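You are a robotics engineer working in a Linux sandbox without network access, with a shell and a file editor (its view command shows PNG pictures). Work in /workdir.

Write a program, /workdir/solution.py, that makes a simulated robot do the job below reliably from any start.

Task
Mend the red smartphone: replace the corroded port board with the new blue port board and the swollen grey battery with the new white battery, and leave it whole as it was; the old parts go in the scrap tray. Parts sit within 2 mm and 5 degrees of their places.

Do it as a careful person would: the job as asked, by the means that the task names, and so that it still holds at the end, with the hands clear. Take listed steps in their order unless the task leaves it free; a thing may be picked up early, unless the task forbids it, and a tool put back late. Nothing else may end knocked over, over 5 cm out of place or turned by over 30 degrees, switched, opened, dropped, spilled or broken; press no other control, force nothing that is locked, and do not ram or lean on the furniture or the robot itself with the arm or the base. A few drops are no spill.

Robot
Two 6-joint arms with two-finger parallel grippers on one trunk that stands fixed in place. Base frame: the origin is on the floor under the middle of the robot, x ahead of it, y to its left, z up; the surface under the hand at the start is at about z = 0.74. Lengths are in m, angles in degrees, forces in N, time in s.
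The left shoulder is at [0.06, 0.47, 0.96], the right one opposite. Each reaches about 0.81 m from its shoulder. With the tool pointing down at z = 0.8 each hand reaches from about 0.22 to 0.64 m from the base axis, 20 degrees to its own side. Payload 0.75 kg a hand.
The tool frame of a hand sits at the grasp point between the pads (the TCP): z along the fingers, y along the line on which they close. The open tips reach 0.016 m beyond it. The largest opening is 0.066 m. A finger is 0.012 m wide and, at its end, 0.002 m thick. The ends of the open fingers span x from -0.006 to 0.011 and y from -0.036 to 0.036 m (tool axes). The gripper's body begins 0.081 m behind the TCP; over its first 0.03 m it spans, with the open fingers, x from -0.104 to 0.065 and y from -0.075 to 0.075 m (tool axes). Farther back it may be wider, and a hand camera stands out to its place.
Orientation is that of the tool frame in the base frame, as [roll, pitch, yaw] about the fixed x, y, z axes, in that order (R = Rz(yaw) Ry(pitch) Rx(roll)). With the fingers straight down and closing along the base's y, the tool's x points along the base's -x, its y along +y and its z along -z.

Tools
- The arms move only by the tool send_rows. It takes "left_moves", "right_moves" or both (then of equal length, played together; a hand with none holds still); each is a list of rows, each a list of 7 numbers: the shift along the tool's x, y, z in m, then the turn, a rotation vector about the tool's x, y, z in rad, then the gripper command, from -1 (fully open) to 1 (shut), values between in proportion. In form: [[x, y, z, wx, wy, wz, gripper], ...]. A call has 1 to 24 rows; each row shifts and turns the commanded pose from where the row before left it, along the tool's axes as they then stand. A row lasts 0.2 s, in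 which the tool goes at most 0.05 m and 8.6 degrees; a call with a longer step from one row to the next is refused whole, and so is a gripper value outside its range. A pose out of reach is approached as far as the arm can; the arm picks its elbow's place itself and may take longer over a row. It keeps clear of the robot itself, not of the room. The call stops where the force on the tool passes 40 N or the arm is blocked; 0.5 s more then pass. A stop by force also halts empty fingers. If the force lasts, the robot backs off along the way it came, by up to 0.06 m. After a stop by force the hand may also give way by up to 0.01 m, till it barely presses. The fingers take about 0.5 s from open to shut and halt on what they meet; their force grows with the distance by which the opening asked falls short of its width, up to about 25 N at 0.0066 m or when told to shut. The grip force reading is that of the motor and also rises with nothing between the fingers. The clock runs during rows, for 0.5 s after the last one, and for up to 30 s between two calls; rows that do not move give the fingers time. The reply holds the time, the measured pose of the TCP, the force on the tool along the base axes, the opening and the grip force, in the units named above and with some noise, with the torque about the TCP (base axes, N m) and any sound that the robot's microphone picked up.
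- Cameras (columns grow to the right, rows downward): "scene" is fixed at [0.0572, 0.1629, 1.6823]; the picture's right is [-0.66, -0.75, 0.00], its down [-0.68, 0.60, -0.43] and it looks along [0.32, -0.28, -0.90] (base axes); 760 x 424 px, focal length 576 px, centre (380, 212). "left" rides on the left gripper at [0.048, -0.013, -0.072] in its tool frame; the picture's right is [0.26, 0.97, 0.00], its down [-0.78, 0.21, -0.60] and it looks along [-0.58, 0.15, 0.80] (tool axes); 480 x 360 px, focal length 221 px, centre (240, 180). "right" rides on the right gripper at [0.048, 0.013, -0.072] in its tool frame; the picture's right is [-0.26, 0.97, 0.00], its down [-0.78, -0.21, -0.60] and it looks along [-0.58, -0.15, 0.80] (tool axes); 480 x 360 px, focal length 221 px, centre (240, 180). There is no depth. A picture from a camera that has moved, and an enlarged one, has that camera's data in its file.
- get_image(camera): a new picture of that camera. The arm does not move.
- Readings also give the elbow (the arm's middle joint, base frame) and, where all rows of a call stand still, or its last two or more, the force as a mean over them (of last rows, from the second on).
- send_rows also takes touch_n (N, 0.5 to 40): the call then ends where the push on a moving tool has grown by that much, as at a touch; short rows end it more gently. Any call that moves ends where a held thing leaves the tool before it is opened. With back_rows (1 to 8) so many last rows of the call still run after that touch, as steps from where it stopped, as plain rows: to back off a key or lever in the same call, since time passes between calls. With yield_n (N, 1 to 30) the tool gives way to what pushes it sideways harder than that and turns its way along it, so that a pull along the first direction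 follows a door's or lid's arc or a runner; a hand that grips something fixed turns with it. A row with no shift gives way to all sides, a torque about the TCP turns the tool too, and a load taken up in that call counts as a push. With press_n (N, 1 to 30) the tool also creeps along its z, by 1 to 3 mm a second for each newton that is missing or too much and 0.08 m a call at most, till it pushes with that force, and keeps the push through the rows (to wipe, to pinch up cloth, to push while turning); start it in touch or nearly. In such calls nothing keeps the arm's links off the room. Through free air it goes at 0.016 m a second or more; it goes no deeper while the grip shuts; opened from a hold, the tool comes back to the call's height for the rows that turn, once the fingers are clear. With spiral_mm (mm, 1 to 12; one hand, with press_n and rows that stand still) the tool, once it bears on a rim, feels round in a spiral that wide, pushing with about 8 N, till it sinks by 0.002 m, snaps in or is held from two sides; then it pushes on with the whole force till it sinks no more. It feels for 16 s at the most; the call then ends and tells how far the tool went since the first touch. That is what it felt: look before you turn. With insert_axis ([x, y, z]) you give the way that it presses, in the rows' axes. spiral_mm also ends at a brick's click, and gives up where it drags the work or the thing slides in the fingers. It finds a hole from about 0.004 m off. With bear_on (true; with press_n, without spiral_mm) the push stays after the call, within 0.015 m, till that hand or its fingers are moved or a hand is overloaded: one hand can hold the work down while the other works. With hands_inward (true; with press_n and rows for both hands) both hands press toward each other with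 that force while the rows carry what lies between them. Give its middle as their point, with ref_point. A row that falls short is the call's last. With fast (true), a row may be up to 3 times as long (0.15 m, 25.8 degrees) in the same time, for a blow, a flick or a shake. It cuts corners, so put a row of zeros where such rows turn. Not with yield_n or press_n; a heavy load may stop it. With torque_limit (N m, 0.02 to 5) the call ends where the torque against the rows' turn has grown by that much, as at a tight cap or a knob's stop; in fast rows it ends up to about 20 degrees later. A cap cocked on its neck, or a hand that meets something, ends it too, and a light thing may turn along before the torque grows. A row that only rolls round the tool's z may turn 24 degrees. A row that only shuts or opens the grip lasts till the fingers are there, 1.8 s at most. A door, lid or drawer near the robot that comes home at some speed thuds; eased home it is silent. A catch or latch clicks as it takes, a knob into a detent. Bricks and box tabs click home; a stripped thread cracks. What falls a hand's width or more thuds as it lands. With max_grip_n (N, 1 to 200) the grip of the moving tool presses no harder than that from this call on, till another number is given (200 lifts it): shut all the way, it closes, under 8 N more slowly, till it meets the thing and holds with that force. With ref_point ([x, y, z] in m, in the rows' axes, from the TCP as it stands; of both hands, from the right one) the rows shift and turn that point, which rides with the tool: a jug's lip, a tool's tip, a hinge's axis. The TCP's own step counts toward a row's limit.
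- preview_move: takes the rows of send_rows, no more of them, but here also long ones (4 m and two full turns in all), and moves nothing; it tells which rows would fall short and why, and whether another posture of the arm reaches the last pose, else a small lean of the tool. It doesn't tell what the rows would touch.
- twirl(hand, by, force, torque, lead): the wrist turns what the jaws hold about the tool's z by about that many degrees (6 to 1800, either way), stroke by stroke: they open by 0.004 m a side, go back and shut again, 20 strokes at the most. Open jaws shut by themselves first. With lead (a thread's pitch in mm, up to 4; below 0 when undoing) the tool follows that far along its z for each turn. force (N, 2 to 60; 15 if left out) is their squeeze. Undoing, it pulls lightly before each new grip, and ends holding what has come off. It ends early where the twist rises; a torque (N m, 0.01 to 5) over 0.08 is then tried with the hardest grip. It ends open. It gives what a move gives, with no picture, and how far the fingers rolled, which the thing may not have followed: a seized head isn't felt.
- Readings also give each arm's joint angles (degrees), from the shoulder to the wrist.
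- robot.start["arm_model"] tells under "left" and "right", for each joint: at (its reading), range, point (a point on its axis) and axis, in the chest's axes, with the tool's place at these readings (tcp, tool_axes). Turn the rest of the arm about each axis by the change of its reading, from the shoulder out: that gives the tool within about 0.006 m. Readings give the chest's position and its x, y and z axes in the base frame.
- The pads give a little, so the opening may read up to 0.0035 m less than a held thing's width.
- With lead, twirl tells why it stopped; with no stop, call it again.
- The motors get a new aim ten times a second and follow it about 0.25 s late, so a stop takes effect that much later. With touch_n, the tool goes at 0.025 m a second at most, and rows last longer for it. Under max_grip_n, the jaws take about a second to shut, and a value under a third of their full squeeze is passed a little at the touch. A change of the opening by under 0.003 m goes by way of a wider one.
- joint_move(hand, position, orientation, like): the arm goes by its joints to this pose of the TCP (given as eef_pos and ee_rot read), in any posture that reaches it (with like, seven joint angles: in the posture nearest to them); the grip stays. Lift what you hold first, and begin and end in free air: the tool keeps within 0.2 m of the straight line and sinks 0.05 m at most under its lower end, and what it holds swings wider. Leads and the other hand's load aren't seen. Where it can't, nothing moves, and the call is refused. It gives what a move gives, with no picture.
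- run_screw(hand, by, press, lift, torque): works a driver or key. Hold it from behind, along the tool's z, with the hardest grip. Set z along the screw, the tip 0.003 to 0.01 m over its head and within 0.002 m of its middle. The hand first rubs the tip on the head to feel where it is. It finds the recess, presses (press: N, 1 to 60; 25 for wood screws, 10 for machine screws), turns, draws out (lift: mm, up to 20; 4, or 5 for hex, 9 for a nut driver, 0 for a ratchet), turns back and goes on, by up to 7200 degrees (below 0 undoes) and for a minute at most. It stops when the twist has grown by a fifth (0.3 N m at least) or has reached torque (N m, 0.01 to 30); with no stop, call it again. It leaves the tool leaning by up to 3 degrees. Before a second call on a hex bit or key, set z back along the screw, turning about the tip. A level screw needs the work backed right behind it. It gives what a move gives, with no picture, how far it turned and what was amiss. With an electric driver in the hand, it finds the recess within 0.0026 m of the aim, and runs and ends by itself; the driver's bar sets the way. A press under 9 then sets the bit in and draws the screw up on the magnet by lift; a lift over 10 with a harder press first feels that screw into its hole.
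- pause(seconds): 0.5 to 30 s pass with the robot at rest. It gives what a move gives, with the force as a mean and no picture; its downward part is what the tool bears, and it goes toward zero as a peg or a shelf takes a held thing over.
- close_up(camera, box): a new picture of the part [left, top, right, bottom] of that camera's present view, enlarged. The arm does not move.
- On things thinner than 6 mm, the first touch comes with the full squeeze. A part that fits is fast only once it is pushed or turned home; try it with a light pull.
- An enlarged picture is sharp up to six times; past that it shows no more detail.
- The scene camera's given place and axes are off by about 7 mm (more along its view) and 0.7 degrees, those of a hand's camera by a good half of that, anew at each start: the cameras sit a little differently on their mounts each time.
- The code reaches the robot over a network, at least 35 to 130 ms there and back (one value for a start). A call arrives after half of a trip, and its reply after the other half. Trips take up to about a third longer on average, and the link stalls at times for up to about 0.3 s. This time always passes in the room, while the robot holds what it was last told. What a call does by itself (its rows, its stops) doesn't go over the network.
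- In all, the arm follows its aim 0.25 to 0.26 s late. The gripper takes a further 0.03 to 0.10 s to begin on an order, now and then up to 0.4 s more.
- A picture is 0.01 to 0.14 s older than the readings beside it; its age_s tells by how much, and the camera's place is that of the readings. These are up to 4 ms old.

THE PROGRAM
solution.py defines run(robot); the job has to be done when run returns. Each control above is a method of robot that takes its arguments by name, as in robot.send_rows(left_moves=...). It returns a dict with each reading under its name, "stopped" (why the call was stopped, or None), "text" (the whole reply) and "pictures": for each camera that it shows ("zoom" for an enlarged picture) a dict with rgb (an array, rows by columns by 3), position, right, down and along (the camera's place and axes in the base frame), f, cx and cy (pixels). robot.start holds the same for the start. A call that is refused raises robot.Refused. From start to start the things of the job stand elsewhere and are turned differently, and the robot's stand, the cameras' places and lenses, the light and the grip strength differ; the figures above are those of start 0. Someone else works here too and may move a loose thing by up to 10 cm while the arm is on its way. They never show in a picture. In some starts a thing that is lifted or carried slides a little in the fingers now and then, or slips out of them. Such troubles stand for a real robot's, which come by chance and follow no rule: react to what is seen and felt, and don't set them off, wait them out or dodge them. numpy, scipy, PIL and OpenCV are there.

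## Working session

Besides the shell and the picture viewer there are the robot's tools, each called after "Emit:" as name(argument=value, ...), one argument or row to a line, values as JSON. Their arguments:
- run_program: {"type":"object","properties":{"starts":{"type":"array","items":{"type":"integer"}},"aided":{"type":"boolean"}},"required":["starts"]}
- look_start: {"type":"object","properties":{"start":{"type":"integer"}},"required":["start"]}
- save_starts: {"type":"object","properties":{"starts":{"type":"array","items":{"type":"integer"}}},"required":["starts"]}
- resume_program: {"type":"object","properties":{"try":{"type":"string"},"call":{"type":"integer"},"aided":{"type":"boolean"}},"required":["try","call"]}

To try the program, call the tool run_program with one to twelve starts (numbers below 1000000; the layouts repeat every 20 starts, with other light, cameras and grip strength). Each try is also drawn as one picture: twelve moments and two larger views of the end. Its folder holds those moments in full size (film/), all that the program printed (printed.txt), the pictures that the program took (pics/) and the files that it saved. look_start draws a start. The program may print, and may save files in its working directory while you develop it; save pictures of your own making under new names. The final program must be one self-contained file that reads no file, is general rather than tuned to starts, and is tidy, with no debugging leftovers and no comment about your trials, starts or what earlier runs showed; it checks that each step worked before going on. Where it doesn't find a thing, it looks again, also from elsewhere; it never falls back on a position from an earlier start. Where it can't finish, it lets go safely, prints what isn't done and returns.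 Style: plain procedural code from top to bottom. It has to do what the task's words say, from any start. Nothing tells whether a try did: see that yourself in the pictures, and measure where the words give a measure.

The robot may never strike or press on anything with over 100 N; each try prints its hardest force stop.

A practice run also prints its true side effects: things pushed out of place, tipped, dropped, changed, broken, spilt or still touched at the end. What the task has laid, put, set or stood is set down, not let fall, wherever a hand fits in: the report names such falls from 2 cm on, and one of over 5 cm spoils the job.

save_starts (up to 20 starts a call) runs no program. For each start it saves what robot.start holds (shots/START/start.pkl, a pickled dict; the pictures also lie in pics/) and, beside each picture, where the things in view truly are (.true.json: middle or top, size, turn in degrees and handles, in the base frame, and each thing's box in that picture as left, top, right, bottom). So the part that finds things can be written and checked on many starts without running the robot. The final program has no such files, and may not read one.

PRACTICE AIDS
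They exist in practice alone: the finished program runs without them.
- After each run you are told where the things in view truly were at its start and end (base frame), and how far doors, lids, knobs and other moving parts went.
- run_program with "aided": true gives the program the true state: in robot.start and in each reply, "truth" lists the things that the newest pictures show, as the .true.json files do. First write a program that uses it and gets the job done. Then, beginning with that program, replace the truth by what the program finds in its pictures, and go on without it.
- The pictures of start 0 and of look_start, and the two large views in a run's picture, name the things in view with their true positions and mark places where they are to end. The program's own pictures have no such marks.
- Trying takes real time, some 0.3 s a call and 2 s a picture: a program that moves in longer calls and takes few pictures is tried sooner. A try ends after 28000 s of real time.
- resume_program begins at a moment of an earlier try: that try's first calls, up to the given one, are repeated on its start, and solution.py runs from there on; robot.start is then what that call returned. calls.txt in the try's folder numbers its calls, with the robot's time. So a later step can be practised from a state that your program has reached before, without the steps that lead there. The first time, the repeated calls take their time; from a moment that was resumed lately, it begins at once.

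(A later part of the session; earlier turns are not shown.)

View /workdir/pics/a.png

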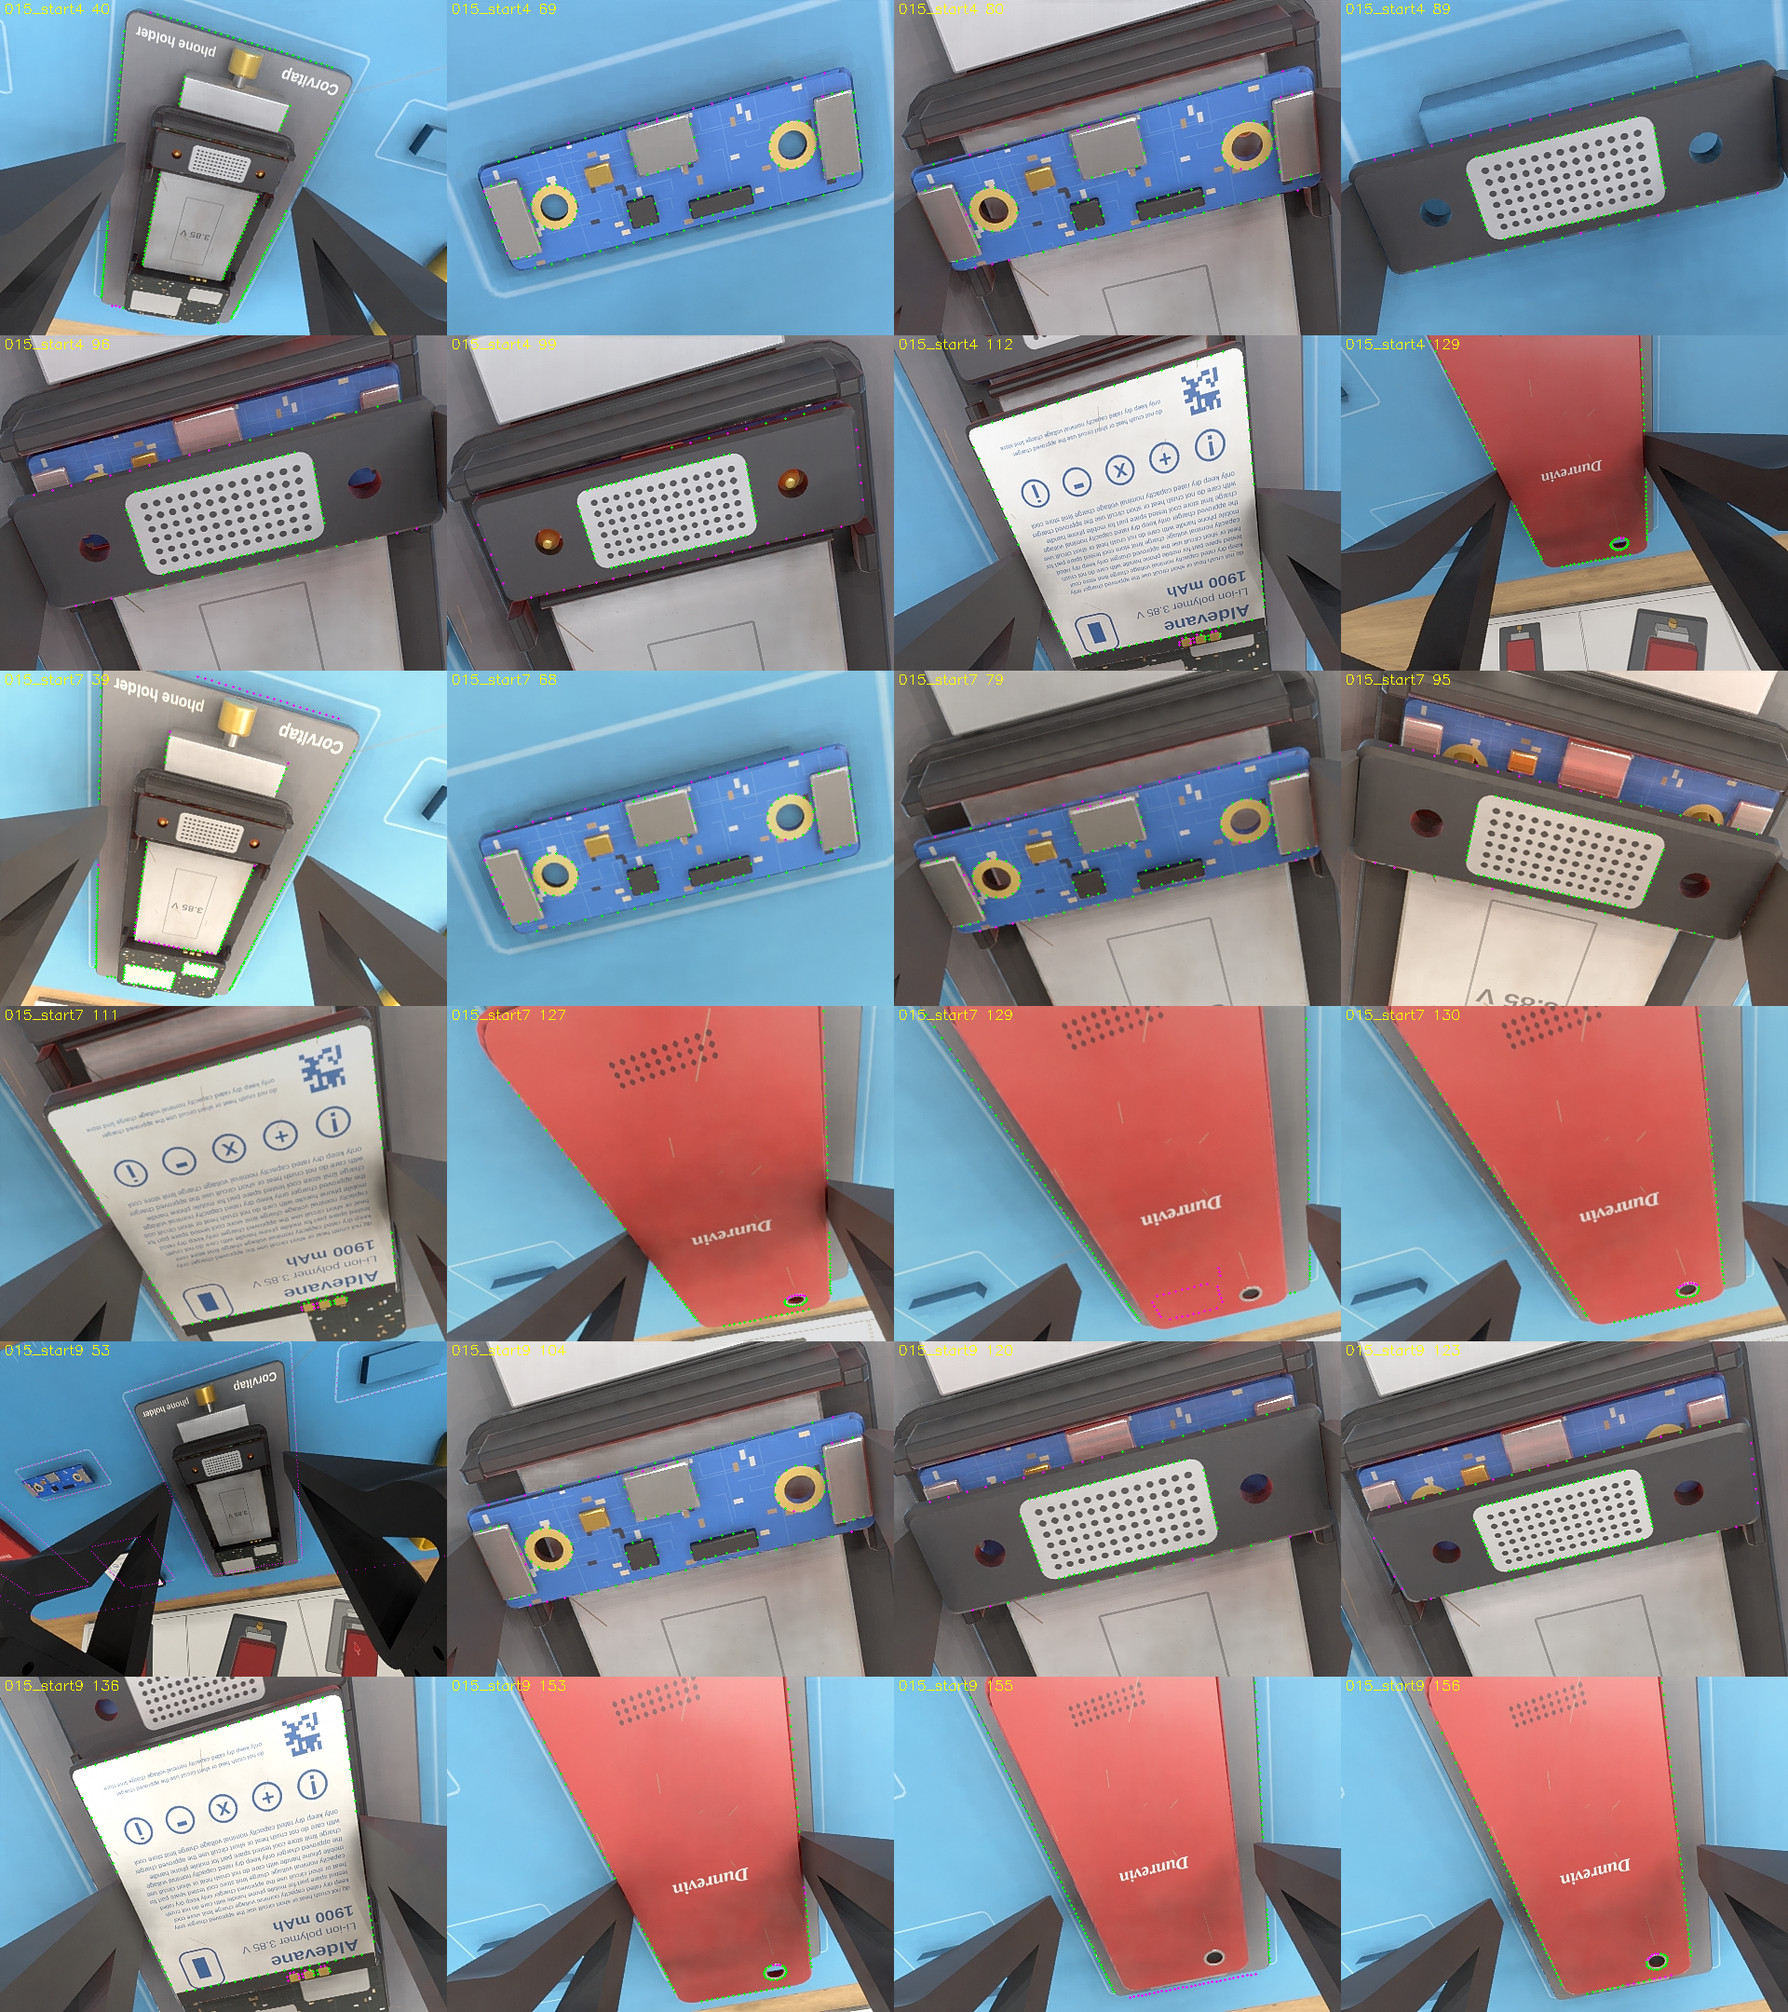

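```bash
cd /workdir; ls; wc -l src/*.py dev/*.py; cat src/0_head.py src/a_math.py src/b_arm.py
```

```text
dev
mont.py
pics
runs
shots
solution.py
src
start0
   33 src/0_head.py
   61 src/a_math.py
  205 src/b_arm.py
  203 src/c_vision.py
   92 src/d_locate.py
  129 src/e_things.py
  284 src/f_moves.py
   57 src/g_job.py
   25 dev/an1.py
   17 dev/an2.py
   25 dev/an3.py
   20 dev/an4.py
   35 dev/an5.py
   25 dev/an6.py
   11 dev/an7.py
   54 dev/ba1.py
   21 dev/ba2.py
   45 dev/base0.py
   76 dev/devlib.py
   27 dev/fing.py
   32 dev/fing2.py
   36 dev/logs.py
   13 dev/ortho.py
    8 dev/s2.py
    9 dev/show.py
   50 dev/survey.py
   59 dev/survey2.py
   31 dev/t1.py
   68 dev/v0.py
    8 dev/v13.py
    7 dev/v13b.py
   11 dev/v13c.py
    2 dev/v13d.py
 1779 total
from types import SimpleNamespace

import cv2
import numpy as np
from numpy.linalg import inv
from scipy.ndimage import gaussian_filter1d
from scipy.spatial.transform import Rotation

# Gripper. The tip frame has the tool's axes and lies midway between the fingers' ends.
FULL_OPENING = 66.0
TIP_IN_TOOL = (2.5, 0.0, 16.0)
FINGER_HALF, FINGER_END, FINGER_TAPER, FINGER_SLOPE = 5.05, 1.57, 0.19, 0.445

# How far (degrees) each joint's aim must lie beyond the joint to hold it up and to drag it.
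SAG = np.array([0, 0, -0.1, 0, -0.04, 0])
SAG_PER_LEVER = np.array([0, 0.0024, 0.0012, 0.003, 0.0006, 0])
FRICTION = np.array([0.27, 0.3, 0.2, 0.1, 0.06, 0.24])
FRICTION_PER_SAG = np.array([0, 0.31, 0.28, 0, 0, 0])
STIFFNESS = np.array([43.0, 265.0, 227.0, 10.0, 37.0, 10.0])
BIG_JOINTS = np.array([True, True, True, False, False, True])
STRAIGHTEST_ELBOW = np.radians(15)

# Calibrated on the way: joint offsets, the mat's pose and the camera's seat on the hand.
ERROR_PRIOR = np.r_[np.radians([1.5, 1.5, 2, 4, 3, 4]), 25, 25, 4, np.radians([0.2, 0.2, 4]),
                    3, 3, 3, np.radians([0.4, 0.4, 0.4])]

MAT_LEVEL = 748.0
OUTLINES = [(0, 0, 94.6, 51.7), (55, -125, 37.0, 31.6), (-55, -125, 14.65, 32.6),
            (-69.9, 110.25, 14.75, 32.8), (0, -234.8, 74.6, 41.65)]
LINE, LIGHTER, DARKER = (0, 0, 0), (0.33, 0.33, 0.33), (-0.33, -0.33, -0.33)
REDDER, BLUER, WARMER = (1.0, -0.5, -0.5), (-0.7, 0.0, 0.7), (0.7, 0.0, -0.7)
REST_TOP, TRAY_FLOOR, FRAME_TOP, TRAVEL_HEIGHT = 6.6, 3.6, 31.6, 41.0
COVER_SPOT, SPEAKER_SPOT, RELAY_SPOT = (0, -235, 0), (-70, 110, REST_TOP), (10, 98, 0)
def require(condition, trouble):
    if not condition:
        raise RuntimeError(trouble)


# ---------------------------------------------------------------- rigid motions

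def pose(position=(0, 0, 0), rotation=np.eye(3)):
    matrix = np.eye(4)
    matrix[:3, :3] = rotation
    matrix[:3, 3] = position
    return matrix


def turn(rotvec):
    return cv2.Rodrigues(np.asarray(rotvec, float))[0]


def twist(vector):
    return pose(vector[:3], turn(vector[3:]))


def untwist(matrix):
    return np.r_[matrix[:3, 3], Rotation.from_matrix(matrix[:3, :3]).as_rotvec()]


def flat(x, y, z=0.0, yaw=0.0):
    """A level pose; yaw in degrees."""
    return pose((x, y, z), turn((0, 0, np.radians(yaw))))


def yaw_of(matrix):
    return np.degrees(np.arctan2(-matrix[0, 1], matrix[1, 1]))


def tilt_of(matrix):
    return np.degrees(np.arccos(np.clip(matrix[2, 2], -1, 1)))


def shifted(matrix, x=0.0, y=0.0, z=0.0):
    return pose((x, y, z)) @ matrix


def apply(matrix, points):
    return np.asarray(points) @ matrix[:3, :3].T + matrix[:3, 3]


def gap(goal, present):
    """Shift and rotation vector from one pose to another, in their common frame."""
    return np.r_[goal[:3, 3] - present[:3, 3],
                 Rotation.from_matrix(goal[:3, :3] @ present[:3, :3].T).as_rotvec()]


def between(first, second, share):
    step = gap(second, first) * share
    return pose(first[:3, 3] + step[:3], turn(step[3:]) @ first[:3, :3])


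def downward(x, y, z, lean=0.0, yaw=0.0):
    """Fingertips pointing down, leaning forward by `lean` degrees about the closing line."""
    return flat(x, y, z, yaw) @ pose(rotation=turn((0, np.pi - np.radians(lean), 0)))
# ---------------------------------------------------------------- arms

def make_arm(robot, side, things):
    start = robot.start
    model = start["arm_model"][side]
    joints = [0, 1, 3, 4, 5, 6]
    chest = pose(np.array(start["chest position"]) * 1000,
                 Rotation.from_matrix(np.array(start["chest axes"]).T).as_matrix())
    axes = np.array(model["axis"])[joints] @ chest[:3, :3].T
    arm = SimpleNamespace(
        robot=robot, side=side, sign=1 if side == "left" else -1,
        home=np.radians(model["at"])[joints],
        points=apply(chest, np.array(model["point"])[joints] * 1000),
        axes=axes / np.linalg.norm(axes, axis=1, keepdims=True),
        tool=chest @ pose(np.array(model["tcp"]) * 1000,
                          Rotation.from_matrix(np.array(model["tool_axes"]).T).as_matrix()),
        trim=np.zeros(6),
        opening=FULL_OPENING, held=None, mat=None, things=things, parked=False, ready=False,
        errors=np.zeros(18), spread=np.diag(ERROR_PRIOR ** 2))
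    arm.q = arm.aim = arm.fixed_at = arm.home.copy()
    take_reading(arm, start)
    arm.mount = inv(arm.read) @ camera_pose(start["pictures"][side])
    arm.tip = inv(arm.mount) @ pose(TIP_IN_TOOL)
    return arm


def forward(arm, q):
    """Tool pose in the base frame and its Jacobian at these joint angles."""
    chain = np.eye(4)
    axes, points = [], []
    for axis, point, angle in zip(arm.axes, arm.points, q - arm.home):
        axes.append(chain[:3, :3] @ axis)
        points.append(apply(chain, point))
        rotation = turn(axis * angle)
        chain = chain @ pose(point - rotation @ point, rotation)
    tool = chain @ arm.tool
    return tool, np.vstack([np.cross(axes, tool[:3, 3] - np.array(points)).T, np.transpose(axes)])


def inverse(arm, tool, q):
    """Joint angles nearest to q that bring the tool to this pose, or as near as they can."""
    q = q.copy()
    weight = np.array([1, 1, 1, 200, 200, 200])
    for _ in range(40):
        reached, jacobian = forward(arm, q)
        miss = gap(tool, reached) * weight
        if np.abs(miss).max() < 1e-3:
            break
        jacobian = jacobian * weight[:, None]
        step = np.linalg.solve(jacobian.T @ jacobian + np.eye(6), jacobian.T @ miss)
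        q += step * min(1, 0.3 / (np.abs(step).max() + 1e-12))
        q[2] = max(q[2], STRAIGHTEST_ELBOW)
    return q


def take_reading(arm, reply):
    arm.read = pose(np.array(reply[arm.side + "_eef_pos"]) * 1000,
                    Rotation.from_euler("xyz", reply[arm.side + "_ee_rot"], degrees=True).as_matrix())
    arm.q = inverse(arm, arm.read, np.radians(reply[arm.side + "_joint angles"])[[0, 1, 3, 4, 5, 6]])
    arm.width = reply[arm.side + "_width"] * 1000
    arm.force = np.array(reply[arm.side + "_ft_force"])
    arm.reply = reply["text"]


def camera_at(arm, q, errors=None):
    """Where the hand camera truly is in the mat frame, by the calibration so far."""
    errors = arm.errors if errors is None else errors
    return (twist(errors[6:12]) @ inv(arm.mat) @ forward(arm, q + errors[:6])[0]
            @ arm.mount @ twist(errors[12:]))


def tip_of(arm):
    return camera_at(arm, arm.q) @ arm.tip


def tool_for(arm, tip):
    """The true tool pose in the base frame for a pose of the fingertips in the mat frame."""
    return arm.mat @ inv(twist(arm.errors[6:12])) @ tip @ inv(arm.mount @ twist(arm.errors[12:]) @ arm.tip)


def joints_for(arm, tip, near):
    """The joint readings at which the fingertips truly have this pose."""
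    return inverse(arm, tool_for(arm, tip), near + arm.errors[:6]) - arm.errors[:6]


def reaches(arm, tip, spare=18.0):
    """Whether the arm gets to a pose with so many mm to spare."""
    shoulder, elbow, wrist = arm.points[[1, 2, 4]]
    length = np.linalg.norm(elbow - shoulder) + np.linalg.norm(wrist - elbow)
    return np.linalg.norm(apply(tool_for(arm, tip) @ inv(arm.tool), wrist) - shoulder) < length - spare


def send(arm, aims, **options):
    """Send joint aims as rows, and take the reading."""
    command = forward(arm, arm.aim)[0]
    grip = float(np.clip(1 - 2 * arm.opening / FULL_OPENING, -1, 1))
    rows = []
    for aim in aims:
        start, end = command, forward(arm, aim)[0]
        step = gap(end, start)
        count = int(max(np.linalg.norm(step[:3]) / 45, np.linalg.norm(step[3:]) / 0.14)) + 1
        for index in range(1, count + 1):
            following = between(start, end, index / count)
            row = untwist(inv(command) @ following)
            rows.append([*map(float, row[:3] / 1000), *map(float, row[3:]), grip])
            command = following
    arm.aim = np.array(aims[-1])
    for first in range(0, len(rows), 24):
        reply = arm.robot.send_rows(**{arm.side + "_moves": rows[first:first + 24]}, **options)
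        take_reading(arm, reply)
        if reply["stopped"]:
            print("stopped:", reply["stopped"])
            anchor(arm, arm.read)
            return False
    return True


def anchor(arm, tool):
    """Go to an absolute pose, so that the commanded pose is known again."""
    angles = Rotation.from_matrix(tool[:3, :3]).as_euler("xyz", degrees=True)
    reply = arm.robot.joint_move(hand=arm.side, position=[float(v) for v in tool[:3, 3] / 1000],
                                 orientation=[float(v) for v in angles])
    take_reading(arm, reply)
    arm.aim = inverse(arm, tool, arm.q)


def led(arm, q, way=np.zeros(6)):
    """The aim that holds each joint at q against gravity, and drags it against friction.

    `way` is -1, 0 or 1 for each joint."""
    tool, jacobian = forward(arm, q)
    sag = np.radians(jacobian[2] * SAG_PER_LEVER + SAG)
    return q + sag + arm.trim + way * (np.radians(FRICTION) + FRICTION_PER_SAG * np.abs(sag))


def glide(arm, path, learn=True):
    """Follow a path of joint angles. In free air, learn from where the joints come to rest."""
    points = [arm.q] + list(path)
    aims = []
    for last, point in zip(points, points[1:]):
        way = np.clip((point - last) * len(path) / 0.001, -1, 1)
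        if not aims and len(path) > 1:
            aims.append(led(arm, last, 0.7 * way))
        aims.append(led(arm, point, way))
    if np.linalg.norm(gap(forward(arm, aims[-1])[0], forward(arm, arm.aim)[0])[:3]) < 3:
        aims.insert(0, aims[0] + (0, np.radians(0.35) * (-way[1] or 1), 0, 0, 0, 0))
    done = send(arm, aims + aims[-1:])
    if learn and done:
        dragged = np.abs(way) > 0.9
        dragged[3:5] = True
        arm.trim = arm.trim + 0.2 * dragged * np.clip(points[-1] - arm.q, -0.005, 0.005)
    return done


def line_to(arm, tip, step=30.0):
    """Joint path that takes the fingertips straight to a pose, `step` mm a row."""
    start = tip_of(arm)
    way = gap(tip, start)
    count = int(max(np.linalg.norm(way[:3]) / step, np.linalg.norm(way[3:]) * 300 / step)) + 1
    path = [arm.q]
    for index in range(1, count + 1):
        path.append(joints_for(arm, between(start, tip, index / count), path[-1]))
    return path[1:]


def move(arm, tip, step=30.0, learn=True):
    require(reaches(arm, tip, 5), "the place is out of the arm's reach")
    return glide(arm, line_to(arm, tip, step), learn)


def settle(arm, goal, across=0.6, height=0.8, angle=0.6, tries=14):
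    """Nudge the fingertips until they are within these tolerances (mm, degrees) of a pose.

    The three big joints stick, so each is moved only when that is worth it."""
    scale = 1 / np.r_[across, across, height, np.radians([1.5 * angle, 1.5 * angle, angle])]
    stuck = np.zeros(6)
    for attempt in range(tries + 1):
        tip = tip_of(arm)
        miss = gap(goal, tip) * scale
        if max(np.hypot(*miss[:2]), *np.abs(miss[2:])) < 1:
            return True
        if attempt == tries:
            return False
        jacobian = np.transpose([gap(camera_at(arm, arm.q + step) @ arm.tip, tip) / 1e-4
                                 for step in np.eye(6) * 1e-4]) * scale[:, None]
        options = []
        for choice in np.ndindex(2, 2, 2, 2):
            free = np.array([*choice[:3], 1, 1, choice[3]], bool)
            step = np.zeros(6)
            part = jacobian[:, free]
            step[free] = np.linalg.solve(part.T @ part + 500 * np.eye(free.sum()), part.T @ miss)
            cost = np.sum((miss - jacobian @ step) ** 2) + 0.3 * sum(choice[:3]) + 0.1 * choice[3]
            options.append((cost, tuple(step)))
        step = np.array(min(options)[1])
        before = arm.q
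        extra = np.where(stuck * step > 0, stuck, 0)
        if not glide(arm, [before + step + extra]):
            return False
        lazy = (np.abs(arm.q - before) < 0.3 * np.abs(step)) & BIG_JOINTS
        stuck = np.where(lazy, np.clip(extra + np.sign(step) * 0.0012, -0.005, 0.005), 0)


def set_opening(arm, opening, rows=3, **options):
    arm.opening = opening
    send(arm, [arm.aim] * rows, **options)
```

```bash
cd /workdir; cat src/c_vision.py src/d_locate.py
```

```text
# ---------------------------------------------------------------- pictures and edges

def camera_pose(picture):
    axes = np.c_[picture["right"], picture["down"], picture["along"]]
    return pose(np.array(picture["position"]) * 1000, Rotation.from_matrix(axes).as_matrix())


def as_view(picture):
    return SimpleNamespace(rgb=np.asarray(picture["rgb"], np.float32), f=picture["f"],
                           centre=np.array([picture["cx"], picture["cy"]]) - 0.5)


def snap(arm):
    arm.lens = as_view(arm.robot.get_image(camera=arm.side)["pictures"][arm.side])
    return arm.lens


def zoom(arm, points, margin=8):
    """An enlarged picture that holds these points, given in the camera's frame."""
    size = np.array(arm.lens.rgb.shape[1::-1])
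    pixels = np.clip(project(arm.lens, points), 0, size)
    low, high = pixels.min(0) - margin, pixels.max(0) + margin
    extent = np.array([4, 3]) * int(np.clip(np.ceil(max((high - low) / [4, 3])), 20, size[0] // 4))
    corner = np.clip(np.round((low + high - extent) / 2), 0, size - extent).astype(int)
    box = [int(v) for v in (*corner, *(corner + extent))]
    return as_view(arm.robot.close_up(camera=arm.side, box=box)["pictures"]["zoom"])


def project(view, points):
    return points[..., :2] / np.maximum(points[..., 2:], 1e-3) * view.f + view.centre


def rays(view, pixels):
    slopes = (np.asarray(pixels, float) - view.centre) / view.f
    return np.concatenate([slopes, np.ones(slopes.shape[:-1] + (1,))], -1)


def on_level(view, camera, pixels, z):
    """Where the rays through these pixels meet the level z."""
    along = rays(view, pixels) @ camera[:3, :3].T
    return camera[:3, 3] + along * (z - camera[2, 3]) / np.minimum(along[..., 2:], -1e-3)


def edge(start, end, inward, tint, spacing=2.0):
    """Samples of a straight edge: rows of point, tangent, inward direction and tint.

    The tint weighs red, green and blue so that the sum rises toward the inside."""
    start, end = np.array(start, float), np.array(end, float)
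    length = np.linalg.norm(end - start)
    count = max(1, round(length / spacing))
    points = start + (np.arange(count)[:, None] + 0.5) / count * (end - start)
    return np.c_[points, np.tile(np.r_[(end - start) / length, inward, tint], (count, 1))]


def rectangle(x, y, z, half_x, half_y, tint, corner=1.0, spacing=2.0, sides="FNLR"):
    """The far, near, left and right edges of a level rectangle, short of its corners."""
    a, b = half_x - corner, half_y - corner
    ends = {"F": ((half_x, -b), (half_x, b), (-1, 0, 0)), "N": ((-half_x, -b), (-half_x, b), (1, 0, 0)),
            "L": ((-a, half_y), (a, half_y), (0, -1, 0)), "R": ((-a, -half_y), (a, -half_y), (0, 1, 0))}
    return np.vstack([edge((x + p[0], y + p[1], z), (x + q[0], y + q[1], z), inward, tint, spacing)
                      for p, q, inward in (ends[side] for side in sides)])


def circle(x, y, z, radius, tint, count=16):
    angles = np.arange(count) * 2 * np.pi / count
    out = np.c_[np.cos(angles), np.sin(angles), np.zeros(count)]
    return np.c_[out * radius + (x, y, z), np.cross((0, 0, 1), out), -out, np.tile(tint, (count, 1))]


def placed(matrix, edges):
    rotation = matrix[:3, :3].T
    return np.c_[apply(matrix, edges[:, :3]), edges[:, 3:6] @ rotation, edges[:, 6:9] @ rotation, edges[:, 9:]]


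def box(matrix, low, high):
    """A solid as rows of planes (normal, offset), inside where normal . point <= offset."""
    return moved_solid(matrix, np.c_[np.vstack([np.eye(3), -np.eye(3)]), np.r_[high, -np.array(low)]])


def moved_solid(matrix, planes):
    normals = planes[:, :3] @ matrix[:3, :3].T
    return np.c_[normals, planes[:, 3] + normals @ matrix[:3, 3]]


def finger_solids(arm, margin=0.8):
    """Both fingers in the camera's frame."""
    half = arm.width / 2
    return [moved_solid(arm.tip, np.array([
        [0, 0, 1, margin], [0, 0, -1, 62], [0, -s, 0, margin - half],
        [0, s, FINGER_SLOPE, half + FINGER_END + margin],
        [1, 0, FINGER_TAPER, FINGER_HALF + margin], [-1, 0, FINGER_TAPER, FINGER_HALF + margin]]))
        for s in (-1, 1)]


def hidden(points, solids):
    """Which points the solids hide; all in the camera's frame."""
    result = np.zeros(len(points), bool)
    for planes in solids:
        along = points @ planes[:, :3].T
        share = planes[:, 3] / np.where(np.abs(along) < 1e-9, 1e-9, along)
        enter = np.where(along < 0, share, 0).max(1)
        leave = np.where(along >= 0, share, np.inf).min(1)
        result |= (enter < leave) & (enter < 1)
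    return result


def in_view(view, points, border=4):
    pixels = project(view, points)
    size = np.array(view.rgb.shape[1::-1])
    return (points[:, 2] > 20) & (pixels > border).all(1) & (pixels < size - border).all(1)


def is_mat(rgb):
    red, green, blue = rgb[..., 0], rgb[..., 1], rgb[..., 2]
    return (blue > 1.2 * red) & (green > 1.08 * red) & (green > 0.62 * blue) & (blue > 30)


def find_edges(view, edges, reach):
    """Search up to `reach` mm across each edge sample (camera frame).

    Returns which samples were found, and for each the normal of the plane
    through the camera and the edge as seen."""
    pixels = project(view, edges[:, :3])
    along = project(view, edges[:, :3] + 0.05 * edges[:, 3:6]) - pixels
    along /= np.linalg.norm(along, axis=1, keepdims=True) + 1e-12
    across = np.c_[along[:, 1], -along[:, 0]]
    across *= np.where(((project(view, edges[:, :3] + 0.05 * edges[:, 6:9]) - pixels) * across).sum(1) < 0, -1, 1)[:, None]
    scale = view.f / edges[:, 2]
    limit = np.clip(reach * scale, 1.5, 60)
    gap_px = int(max(2, round(np.median(scale))))
    half = int(limit.max()) + 2 * gap_px + 4
    steps = np.arange(-half, half + 1)
    grid = (pixels[:, None, None] + across[:, None, None] * steps[None, :, None, None]
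            + along[:, None, None] * np.arange(-2, 3)[None, None, :, None])
    grid = grid.reshape(len(edges), -1, 2).astype(np.float32)
    profile = cv2.remap(view.rgb, grid[..., 0], grid[..., 1], cv2.INTER_LINEAR, borderMode=cv2.BORDER_REPLICATE)
    profile = profile.reshape(len(edges), len(steps), 5, 3).mean(2)

    level = gaussian_filter1d(profile.max(2), 3.0, axis=1) + 15
    response = 2.5 * gaussian_filter1d((profile * edges[:, None, 9:]).sum(2), 1.0, axis=1, order=1) / level
    lines = ~edges[:, 9:].any(1)
    if lines.any():
        smooth = gaussian_filter1d(profile[lines], max(0.6, gap_px / 4), axis=1)
        light = smooth @ np.array([0.6, 0.4, 0])
        one, other = np.roll(light, gap_px, 1), np.roll(light, -gap_px, 1)
        rise = light - (one + other) / 2
        plain = (is_mat(np.roll(smooth, gap_px + 1, 1)) & is_mat(np.roll(smooth, -gap_px - 1, 1))
                 & (np.abs(one - other) < 1.2 * rise))
        plain |= np.roll(plain, 1, 1) | np.roll(plain, -1, 1)
        response[lines] = np.where(plain, 3 * rise / (one + other + 20), 0)

    peak = np.zeros(response.shape, bool)
    peak[:, 1:-1] = (response[:, 1:-1] >= response[:, :-2]) & (response[:, 1:-1] > response[:, 2:])
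    offset = steps / limit[:, None]
    score = np.where(peak & (np.abs(offset) <= 1) & (response > 0.055), response * np.exp(-offset ** 2), 0)
    best = np.clip(score.argmax(1), 1, len(steps) - 2)
    a, b, c = (response[np.arange(len(edges)), best + k] for k in (-1, 0, 1))
    seen = pixels + across * (steps[best] + 0.5 * (a - c) / np.minimum(a - 2 * b + c, -1e-9))[:, None]
    normals = np.cross(rays(view, seen), rays(view, seen + along))
    return score.max(1) > 0, normals / np.linalg.norm(normals, axis=1, keepdims=True)


def fit(views, edges, guess, spread, reaches, solids=(), start=None):
    """Fit a rigid model's pose (model to camera) to its edges in pictures from one place.

    `spread` is the covariance of the guess, as a twist in the model's frame."""
    firmness = inv(spread)
    matrix = guess if start is None else start
    result = SimpleNamespace(pose=matrix, good=0, share=0.0, information=np.zeros((6, 6)))
    for reach in reaches:
        model = placed(matrix, edges)
        clear = ~hidden(model[:, :3], solids)
        index, normals, sigma, tried = [], [], [], 0
        for view in views:
            chosen = np.flatnonzero(clear & in_view(view, model[:, :3]))
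            if len(chosen):
                found, planes = find_edges(view, model[chosen], reach)
                index.append(chosen[found])
                normals.append(planes[found])
                sigma.append(np.hypot(0.2 * model[chosen[found], 2] / view.f, 0.05))
                tried += len(chosen)
        if sum(map(len, index)) < 6:
            return SimpleNamespace(pose=matrix, good=0, share=0.0, information=np.zeros((6, 6)))
        index, normals, sigma = np.concatenate(index), np.vstack(normals), np.concatenate(sigma)
        points = edges[index, :3]
        loose = np.hypot(sigma, reach / 8) if reach > reaches[-1] else sigma
        for _ in range(4):
            miss = (apply(matrix, points) * normals).sum(1)
            local = normals @ matrix[:3, :3]
            jacobian = np.c_[local, np.cross(points, local)]
            weight = 0.25 / loose ** 2 / (1 + (miss / loose / 2) ** 2) ** 1.5
            information = jacobian.T @ (jacobian * weight[:, None])
            pull = jacobian.T @ (weight * miss) + firmness @ untwist(inv(guess) @ matrix)
            matrix = matrix @ twist(-np.linalg.solve(information + firmness, pull))
        good = np.abs((apply(matrix, points) * normals).sum(1)) < 3 * sigma
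        result = SimpleNamespace(pose=matrix, good=int(good.sum()), share=good.sum() / tried,
                                 information=information, index=index[good])
    return result


def spread_of(shift, angle):
    """Covariance of a twist from deviations in mm and degrees, one value or three each."""
    return np.diag(np.r_[np.ones(3) * shift, np.radians(np.ones(3) * angle)] ** 2)
# ---------------------------------------------------------------- where the hand is

def mat_edges():
    lines = [rectangle(x, y, 0, a, b, LINE, corner=4, spacing=3) for x, y, a, b in OUTLINES]
    return np.vstack(lines + [rectangle(0, 0, 0, 130, 315, BLUER, corner=10, spacing=10)])


def finger_edges(width):
    edges = []
    for s in (-1, 1):
        y, half, rise = s * width / 2, FINGER_HALF, 14.0
        wide = half + FINGER_TAPER * rise
        edges += [edge((half - 0.5, y, 0), (0.5 - half, y, 0), (0, s, -1), DARKER, 0.7),
                  edge((half, y + s * FINGER_END, 0),
                       (wide, y + s * (FINGER_END + FINGER_SLOPE * rise), -rise), (-1, 0, 0), DARKER, 1.0),
                  edge((-half, y, 0), (-wide, y, -rise), (1, 0, 0), DARKER, 1.0)]
    return np.vstack(edges)


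def calibrate_fingers(arm):
    """Measure where the fingertips are in the hand camera's frame."""
    edges = finger_edges(arm.width)
    spread = spread_of(4, 0.4)
    view = snap(arm)
    starts = [arm.tip @ pose((x, y, 0)) for x in (-4, 0, 4) for y in (-4, 0, 4)]
    rough = max((fit([view], edges, arm.tip, spread, [4, 3, 2, 1], start=s) for s in starts),
                key=lambda result: result.good)
    views = [zoom(arm, apply(rough.pose, half[:, :3]), 5) for half in np.split(edges, 2)]
    fine = fit(views, edges, arm.tip, spread, [1, 0.6, 0.4], start=rough.pose)
    if fine.share > 0.6:
        arm.tip = fine.pose
    return fine.share > 0.6


def mat_in_camera(arm):
    """The mat's expected pose in the camera's frame, and how that depends on the calibration."""
    expected = inv(camera_at(arm, arm.q))
    columns = [untwist(inv(expected) @ inv(camera_at(arm, arm.q, arm.errors + step))) / 1e-4
               for step in np.eye(18) * 1e-4]
    return expected, np.transpose(columns)


def search_mat(view, expected, spread, solids):
    """Find the mat's lines when the camera may point several degrees off."""
    light = cv2.GaussianBlur(view.rgb, (0, 0), 0.7) @ np.array([0.6, 0.4, 0], np.float32)
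    ridge = (light - cv2.morphologyEx(light, cv2.MORPH_OPEN, np.ones((5, 5)))) / (light + 10)
    blue = cv2.erode(is_mat(cv2.blur(view.rgb, (7, 7))).astype(np.uint8), np.ones((3, 3)))
    distance = cv2.distanceTransform(((ridge < 0.05) | (blue == 0)).astype(np.uint8), cv2.DIST_L2, 3)
    nearness = np.pad(np.exp(-(distance / 4) ** 2), 1)
    edges = mat_edges()
    points = apply(expected, edges[~edges[:, 9:].any(1), :3][::2])
    wide, narrow = np.arange(-10, 10.1), np.arange(-10, 10.1, 2)
    turns = np.radians(np.stack(np.meshgrid(wide, wide, narrow), -1).reshape(-1, 3))
    rotations = Rotation.from_rotvec(turns).as_matrix()
    pixels = np.round(project(view, np.einsum("nij,kj->nki", rotations, points))) + 1
    pixels = np.clip(pixels, 0, np.array(nearness.shape[::-1]) - 1).astype(int)
    score = nearness[pixels[..., 1], pixels[..., 0]].sum(1)
    results = []
    for _ in range(6):
        best = score.argmax()
        score[np.linalg.norm(turns - turns[best], axis=1) < 0.05] = 0
        results.append(fit([view], edges, expected, spread, [12, 8, 5, 3, 2], solids,
                           start=pose(rotation=rotations[best]) @ expected))
    return max(results, key=lambda result: result.good)


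def locate(arm):
    """Look at the mat and bring the arm's calibration up to date. Tells whether that worked."""
    views = [snap(arm)]
    travel = np.linalg.norm(arm.q - arm.fixed_at)
    drift = np.r_[np.ones(6) * (0.0002 + 0.006 * travel), np.ones(3) * (0.1 + 1.5 * travel), np.zeros(9)]
    spread = arm.spread + np.diag(drift ** 2)
    expected, jacobian = mat_in_camera(arm)
    likely = jacobian @ spread @ jacobian.T + spread_of(0.3, 0.05)
    solids = occluders(arm)
    found = fit(views, mat_edges(), expected, 4 * likely, [6, 4, 2.5, 1.5, 1.2], solids)
    if found.share < 0.4:
        rough = search_mat(views[0], expected, 4 * likely + spread_of(3, 1), solids)
        again = fit(views, mat_edges(), expected, 4 * likely, [2.5, 1.5, 1.2], solids, start=rough.pose)
        found = again if again.good > 1.3 * found.good else found
    arm.found = found
    if found.good < 25 or found.share < 0.2:
        return False
    noise = inv(found.information + inv(spread_of(100, 30))) + spread_of(0.02, 0.005)
    before = arm.errors
    for _ in range(3):
        expected, jacobian = mat_in_camera(arm)
        gain = spread @ jacobian.T @ inv(jacobian @ spread @ jacobian.T + noise)
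        arm.errors = before + gain @ (untwist(inv(expected) @ found.pose) + jacobian @ (arm.errors - before))
    arm.spread = (np.eye(18) - gain @ jacobian) @ spread
    arm.fixed_at = arm.q
    return True
```

```bash
cd /workdir; cat src/e_things.py
```

```text
# ---------------------------------------------------------------- the things of the job

def make_thing(name, size, rim, tint, marks, place, corner=2.0, seat=None, depth=0.0, solids=None):
    """A thing's frame lies in the middle of its underside.

    `rim` is the profile of its sides as (inset, height), `marks` are edges on it,
    `seat` is its place in the phone, and `depth` how far over its underside the fingers end."""
    half_x, half_y, height = size
    return SimpleNamespace(
        name=name, half_x=half_x, half_y=half_y, height=height, rim=rim, tint=tint, corner=corner,
        marks=np.vstack(marks + [np.zeros((0, 12))]), place=flat(*place), depth=depth,
        seat=seat and flat(*seat), solids=solids or [((-half_x, -half_y, 0), size)])


def make_board(name, place, tint, dark):
    marks = [rectangle(-4.7, 0, 2.8, 3.2, 4.3, REDDER if tint[1] > 0 else WARMER, 0.6, 1.5),
             rectangle(5.0, 6.0, 2.3, 1.35, 4.45, dark, 0.6, 1.5),
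             rectangle(3.55, -5.0, 2.3, 2.0, 2.0, dark, 0.6, 1.5)]
    for s in (-1, 1):
        marks += [circle(0, 17 * s, 1.6, 3.2, (0.9, 0, -0.4)),
                  rectangle(0, 22.95 * s, 2.8, 5.45, 2.5, (0.9, 0, -0.2), 0.6, 1.5)]
    return make_thing(name, (8, 26, 2.8), [(0.2, 0.8), (0.2, 1.6)], tint, marks, place,
                      seat=(-47.4, 0, 24.6), depth=-0.6)


def make_battery(name, place):
    marks = [rectangle(-2.15, 0, 5, 27.7, 24.4, LIGHTER, 2)]
    marks += [rectangle(28.1, y, 5, 1.5, 1.4, WARMER, 0.4, 1.0, "NLR") for y in (4.6, 8.3, 12)]
    return make_thing(name, (30.5, 25, 5), [], DARKER, marks, place, seat=(-4.9, 0, 24.6), depth=-0.3)


def make_things():
    """Everything at the place where the mat's outlines and the phone's build let one expect it."""
    frame = [rectangle(-69.5, 0, 22, 7.5, 20, LIGHTER, 1.5, 2, "LR"),
             rectangle(-5, 0, 24.55, 31.4, 22, LIGHTER, 1.5, 2.5, "FLR"),
             rectangle(-47, 0, 24.55, 8.8, 22, LIGHTER, 1.5, 2, "FLR"),
             rectangle(46.9, -10.55, 31.5, 8.5, 13.4, LIGHTER, 2, 2.5),
             rectangle(33.5, 14.4, 31.5, 5.15, 9.0, LIGHTER, 2, 2.5)]
    body = [((-87, -44, 0), (87, 44, 8)), ((-76, -19, 0), (76, 19, 21)), ((-61, -30, 19), (61, 30, 22.5)),
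            ((27, -27, 22), (59, 27, 31)), ((-59.5, -27, 22), (-56.3, 27, 31)),
            ((-38.1, -22, 22), (-36.1, 22, 27.4))]
    walls = [((-55, y - 2, 0), (55, y + 2, 17)) for y in (-63, 63)] + [((x - 2, -65, 0), (x + 2, 65, 17)) for x in (-53, 53)]
    return SimpleNamespace(
        phone=make_thing("phone", (88, 45, 9.6), [(0, 0), (0, 8.6), (0.8, 9.6)], (0.4, -0.3, -0.5), frame,
                         (0, 0), corner=6, solids=body),
        tray=make_thing("scrap tray", (55, 65, 17.6), [(0, 0), (0, 17)], WARMER, [], (35, 215),
                        corner=12, solids=[((-55, -65, 0), (55, 65, 2))] + walls),
        cover=make_thing("back cover", (62, 30, 10), [(0, 0), (0, 8.7), (0.9, 9.8)], REDDER,
                         [circle(50.5, 15, 10, 4.7, (-0.2, 0.6, 0.6), 24)], (0, 0, 22.7),
                         corner=8, seat=(0, 0, 22.7), depth=1.8),
        speaker=make_thing("speaker bar", (8, 26, 3.1), [(0.2, 0.8), (0.1, 2.6)], DARKER,
                           [rectangle(0, 0, 3.1, 5.85, 11.55, LIGHTER, 1.5, 0.7)], (-47.4, 0, 27.6),
                           seat=(-47.4, 0, 27.6), depth=0.7),
        old_board=make_board("corroded port board", (-47.4, 0, 24.6), (-0.5, 1, -0.5), (0, -1, 0)),
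        new_board=make_board("new port board", (-55, -125, REST_TOP), (0, -1, 0.5), (0, -0.2, -0.8)),
        old_battery=make_battery("swollen battery", (-4.9, 0, 24.6)),
        new_battery=make_battery("new battery", (55, -125, REST_TOP)))


def edges_of(thing, eye):
    """A thing's marks, and its outline as it is seen from `eye`, a point in its frame."""
    edges = [thing.marks]
    for side, half, toward in (("F", thing.half_x, eye[0]), ("N", thing.half_x, -eye[0]),
                               ("L", thing.half_y, eye[1]), ("R", thing.half_y, -eye[1])):
        if thing.rim:
            inset, z = max(thing.rim, key=lambda p: (half - p[0] - toward) / (eye[2] - p[1]))
            edges.append(rectangle(0, 0, z, thing.half_x - inset, thing.half_y - inset, thing.tint,
                                   thing.corner, 2.5, side))
    return np.vstack(edges)


def place_of(arm, thing):
    return tip_of(arm) @ arm.grip if thing is arm.held else thing.place


def occluders(arm, but=None):
    """The solids that may hide an edge, in the camera's frame."""
    to_camera = inv(camera_at(arm, arm.q))
    return finger_solids(arm) + [box(to_camera @ place_of(arm, thing), low, high)
                                 for thing in vars(arm.things).values() for low, high in thing.solids
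                                 if thing is not but or thing is arm.things.phone]


def likely_poses(view, thing, guess, radius, turns, count):
    """Slide and turn a thing's edges in its own plane; the poses that match the picture best."""
    edges = edges_of(thing, inv(guess)[:3, 3])
    size = np.hypot(thing.half_x, thing.half_y)
    cell = float(np.clip(size / 40, 0.7, 1.5))
    inner, rim = int(radius / cell), int(size / cell) + 12
    steps = np.arange(-inner - rim, inner + rim + 1) * cell
    plane = np.stack(np.meshgrid(steps, steps, [thing.height], indexing="ij"), -1)[:, :, 0]
    pixels = np.clip(project(view, apply(guess, plane)), -9, 999).astype(np.float32)
    plan = cv2.remap(view.rgb, pixels[..., 0], pixels[..., 1], cv2.INTER_LINEAR, borderMode=cv2.BORDER_REPLICATE)
    plan = cv2.GaussianBlur(plan, (0, 0), 1.1)
    slopes = np.concatenate(np.gradient(plan, axis=(0, 1)), 2) / (plan.max(2, keepdims=True) + 15)
    eye = inv(guess)[:3, 3]
    edges[:, :2] = eye[:2] + (edges[:, :2] - eye[:2]) * (eye[2] - thing.height) / (eye[2] - edges[:, 2:3])
    edges = edges[::len(edges) // 100 + 1]
    stride = np.degrees(2 * cell / size)
    yaws = np.arange(-int(turns / stride), int(turns / stride) + 1) * stride
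    scores = np.zeros((len(yaws), 2 * inner + 1, 2 * inner + 1), np.float32)
    for score, yaw in zip(scores, yaws):
        for sample in placed(flat(0, 0, 0, yaw), edges):
            row, column = np.clip(np.round(sample[:2] / cell).astype(int), -rim, rim) + rim
            window = slopes[row:row + len(score), column:column + len(score)]
            score += np.clip(window @ np.outer(sample[6:8], sample[9:]).ravel().astype(np.float32), -0.03, 0.06)
    poses = []
    for _ in range(count):
        index, row, column = np.unravel_index(scores.argmax(), scores.shape)
        poses.append(guess @ flat((row - inner) * cell, (column - inner) * cell, 0, yaws[index]))
        scores[max(0, index - 4):index + 5, max(0, row - 4):row + 5, max(0, column - 4):column + 5] = -np.inf
    return poses


def measure(arm, thing, expected, spread, radius=6, turns=8, count=2):
    """Fit a thing near its expected pose in the newest picture; its pose, or None."""
    camera = camera_at(arm, arm.q)
    solids = occluders(arm, thing)
    tries = []
    for guess in likely_poses(arm.lens, thing, inv(camera) @ expected, radius, turns, count):
        edges = edges_of(thing, inv(guess)[:3, 3])
        tries.append((fit([arm.lens], edges, guess, spread, [2.5, 1.5, 1.0], solids), guess, edges))
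    found, guess, edges = max(tries, key=lambda entry: entry[0].good)
    points = apply(found.pose, edges[:, :3])
    points = points[in_view(arm.lens, points) & ~hidden(points, solids)]
    if found.share > 0.25 and (np.ptp(project(arm.lens, points), axis=0) < (330, 240)).all():
        found = fit([zoom(arm, points)], edges, guess, spread, [1.5, 1.0, 0.6, 0.5], solids, start=found.pose)
    arm.seen = found
    return camera @ found.pose if found.share > 0.5 and found.good > 25 else None
```

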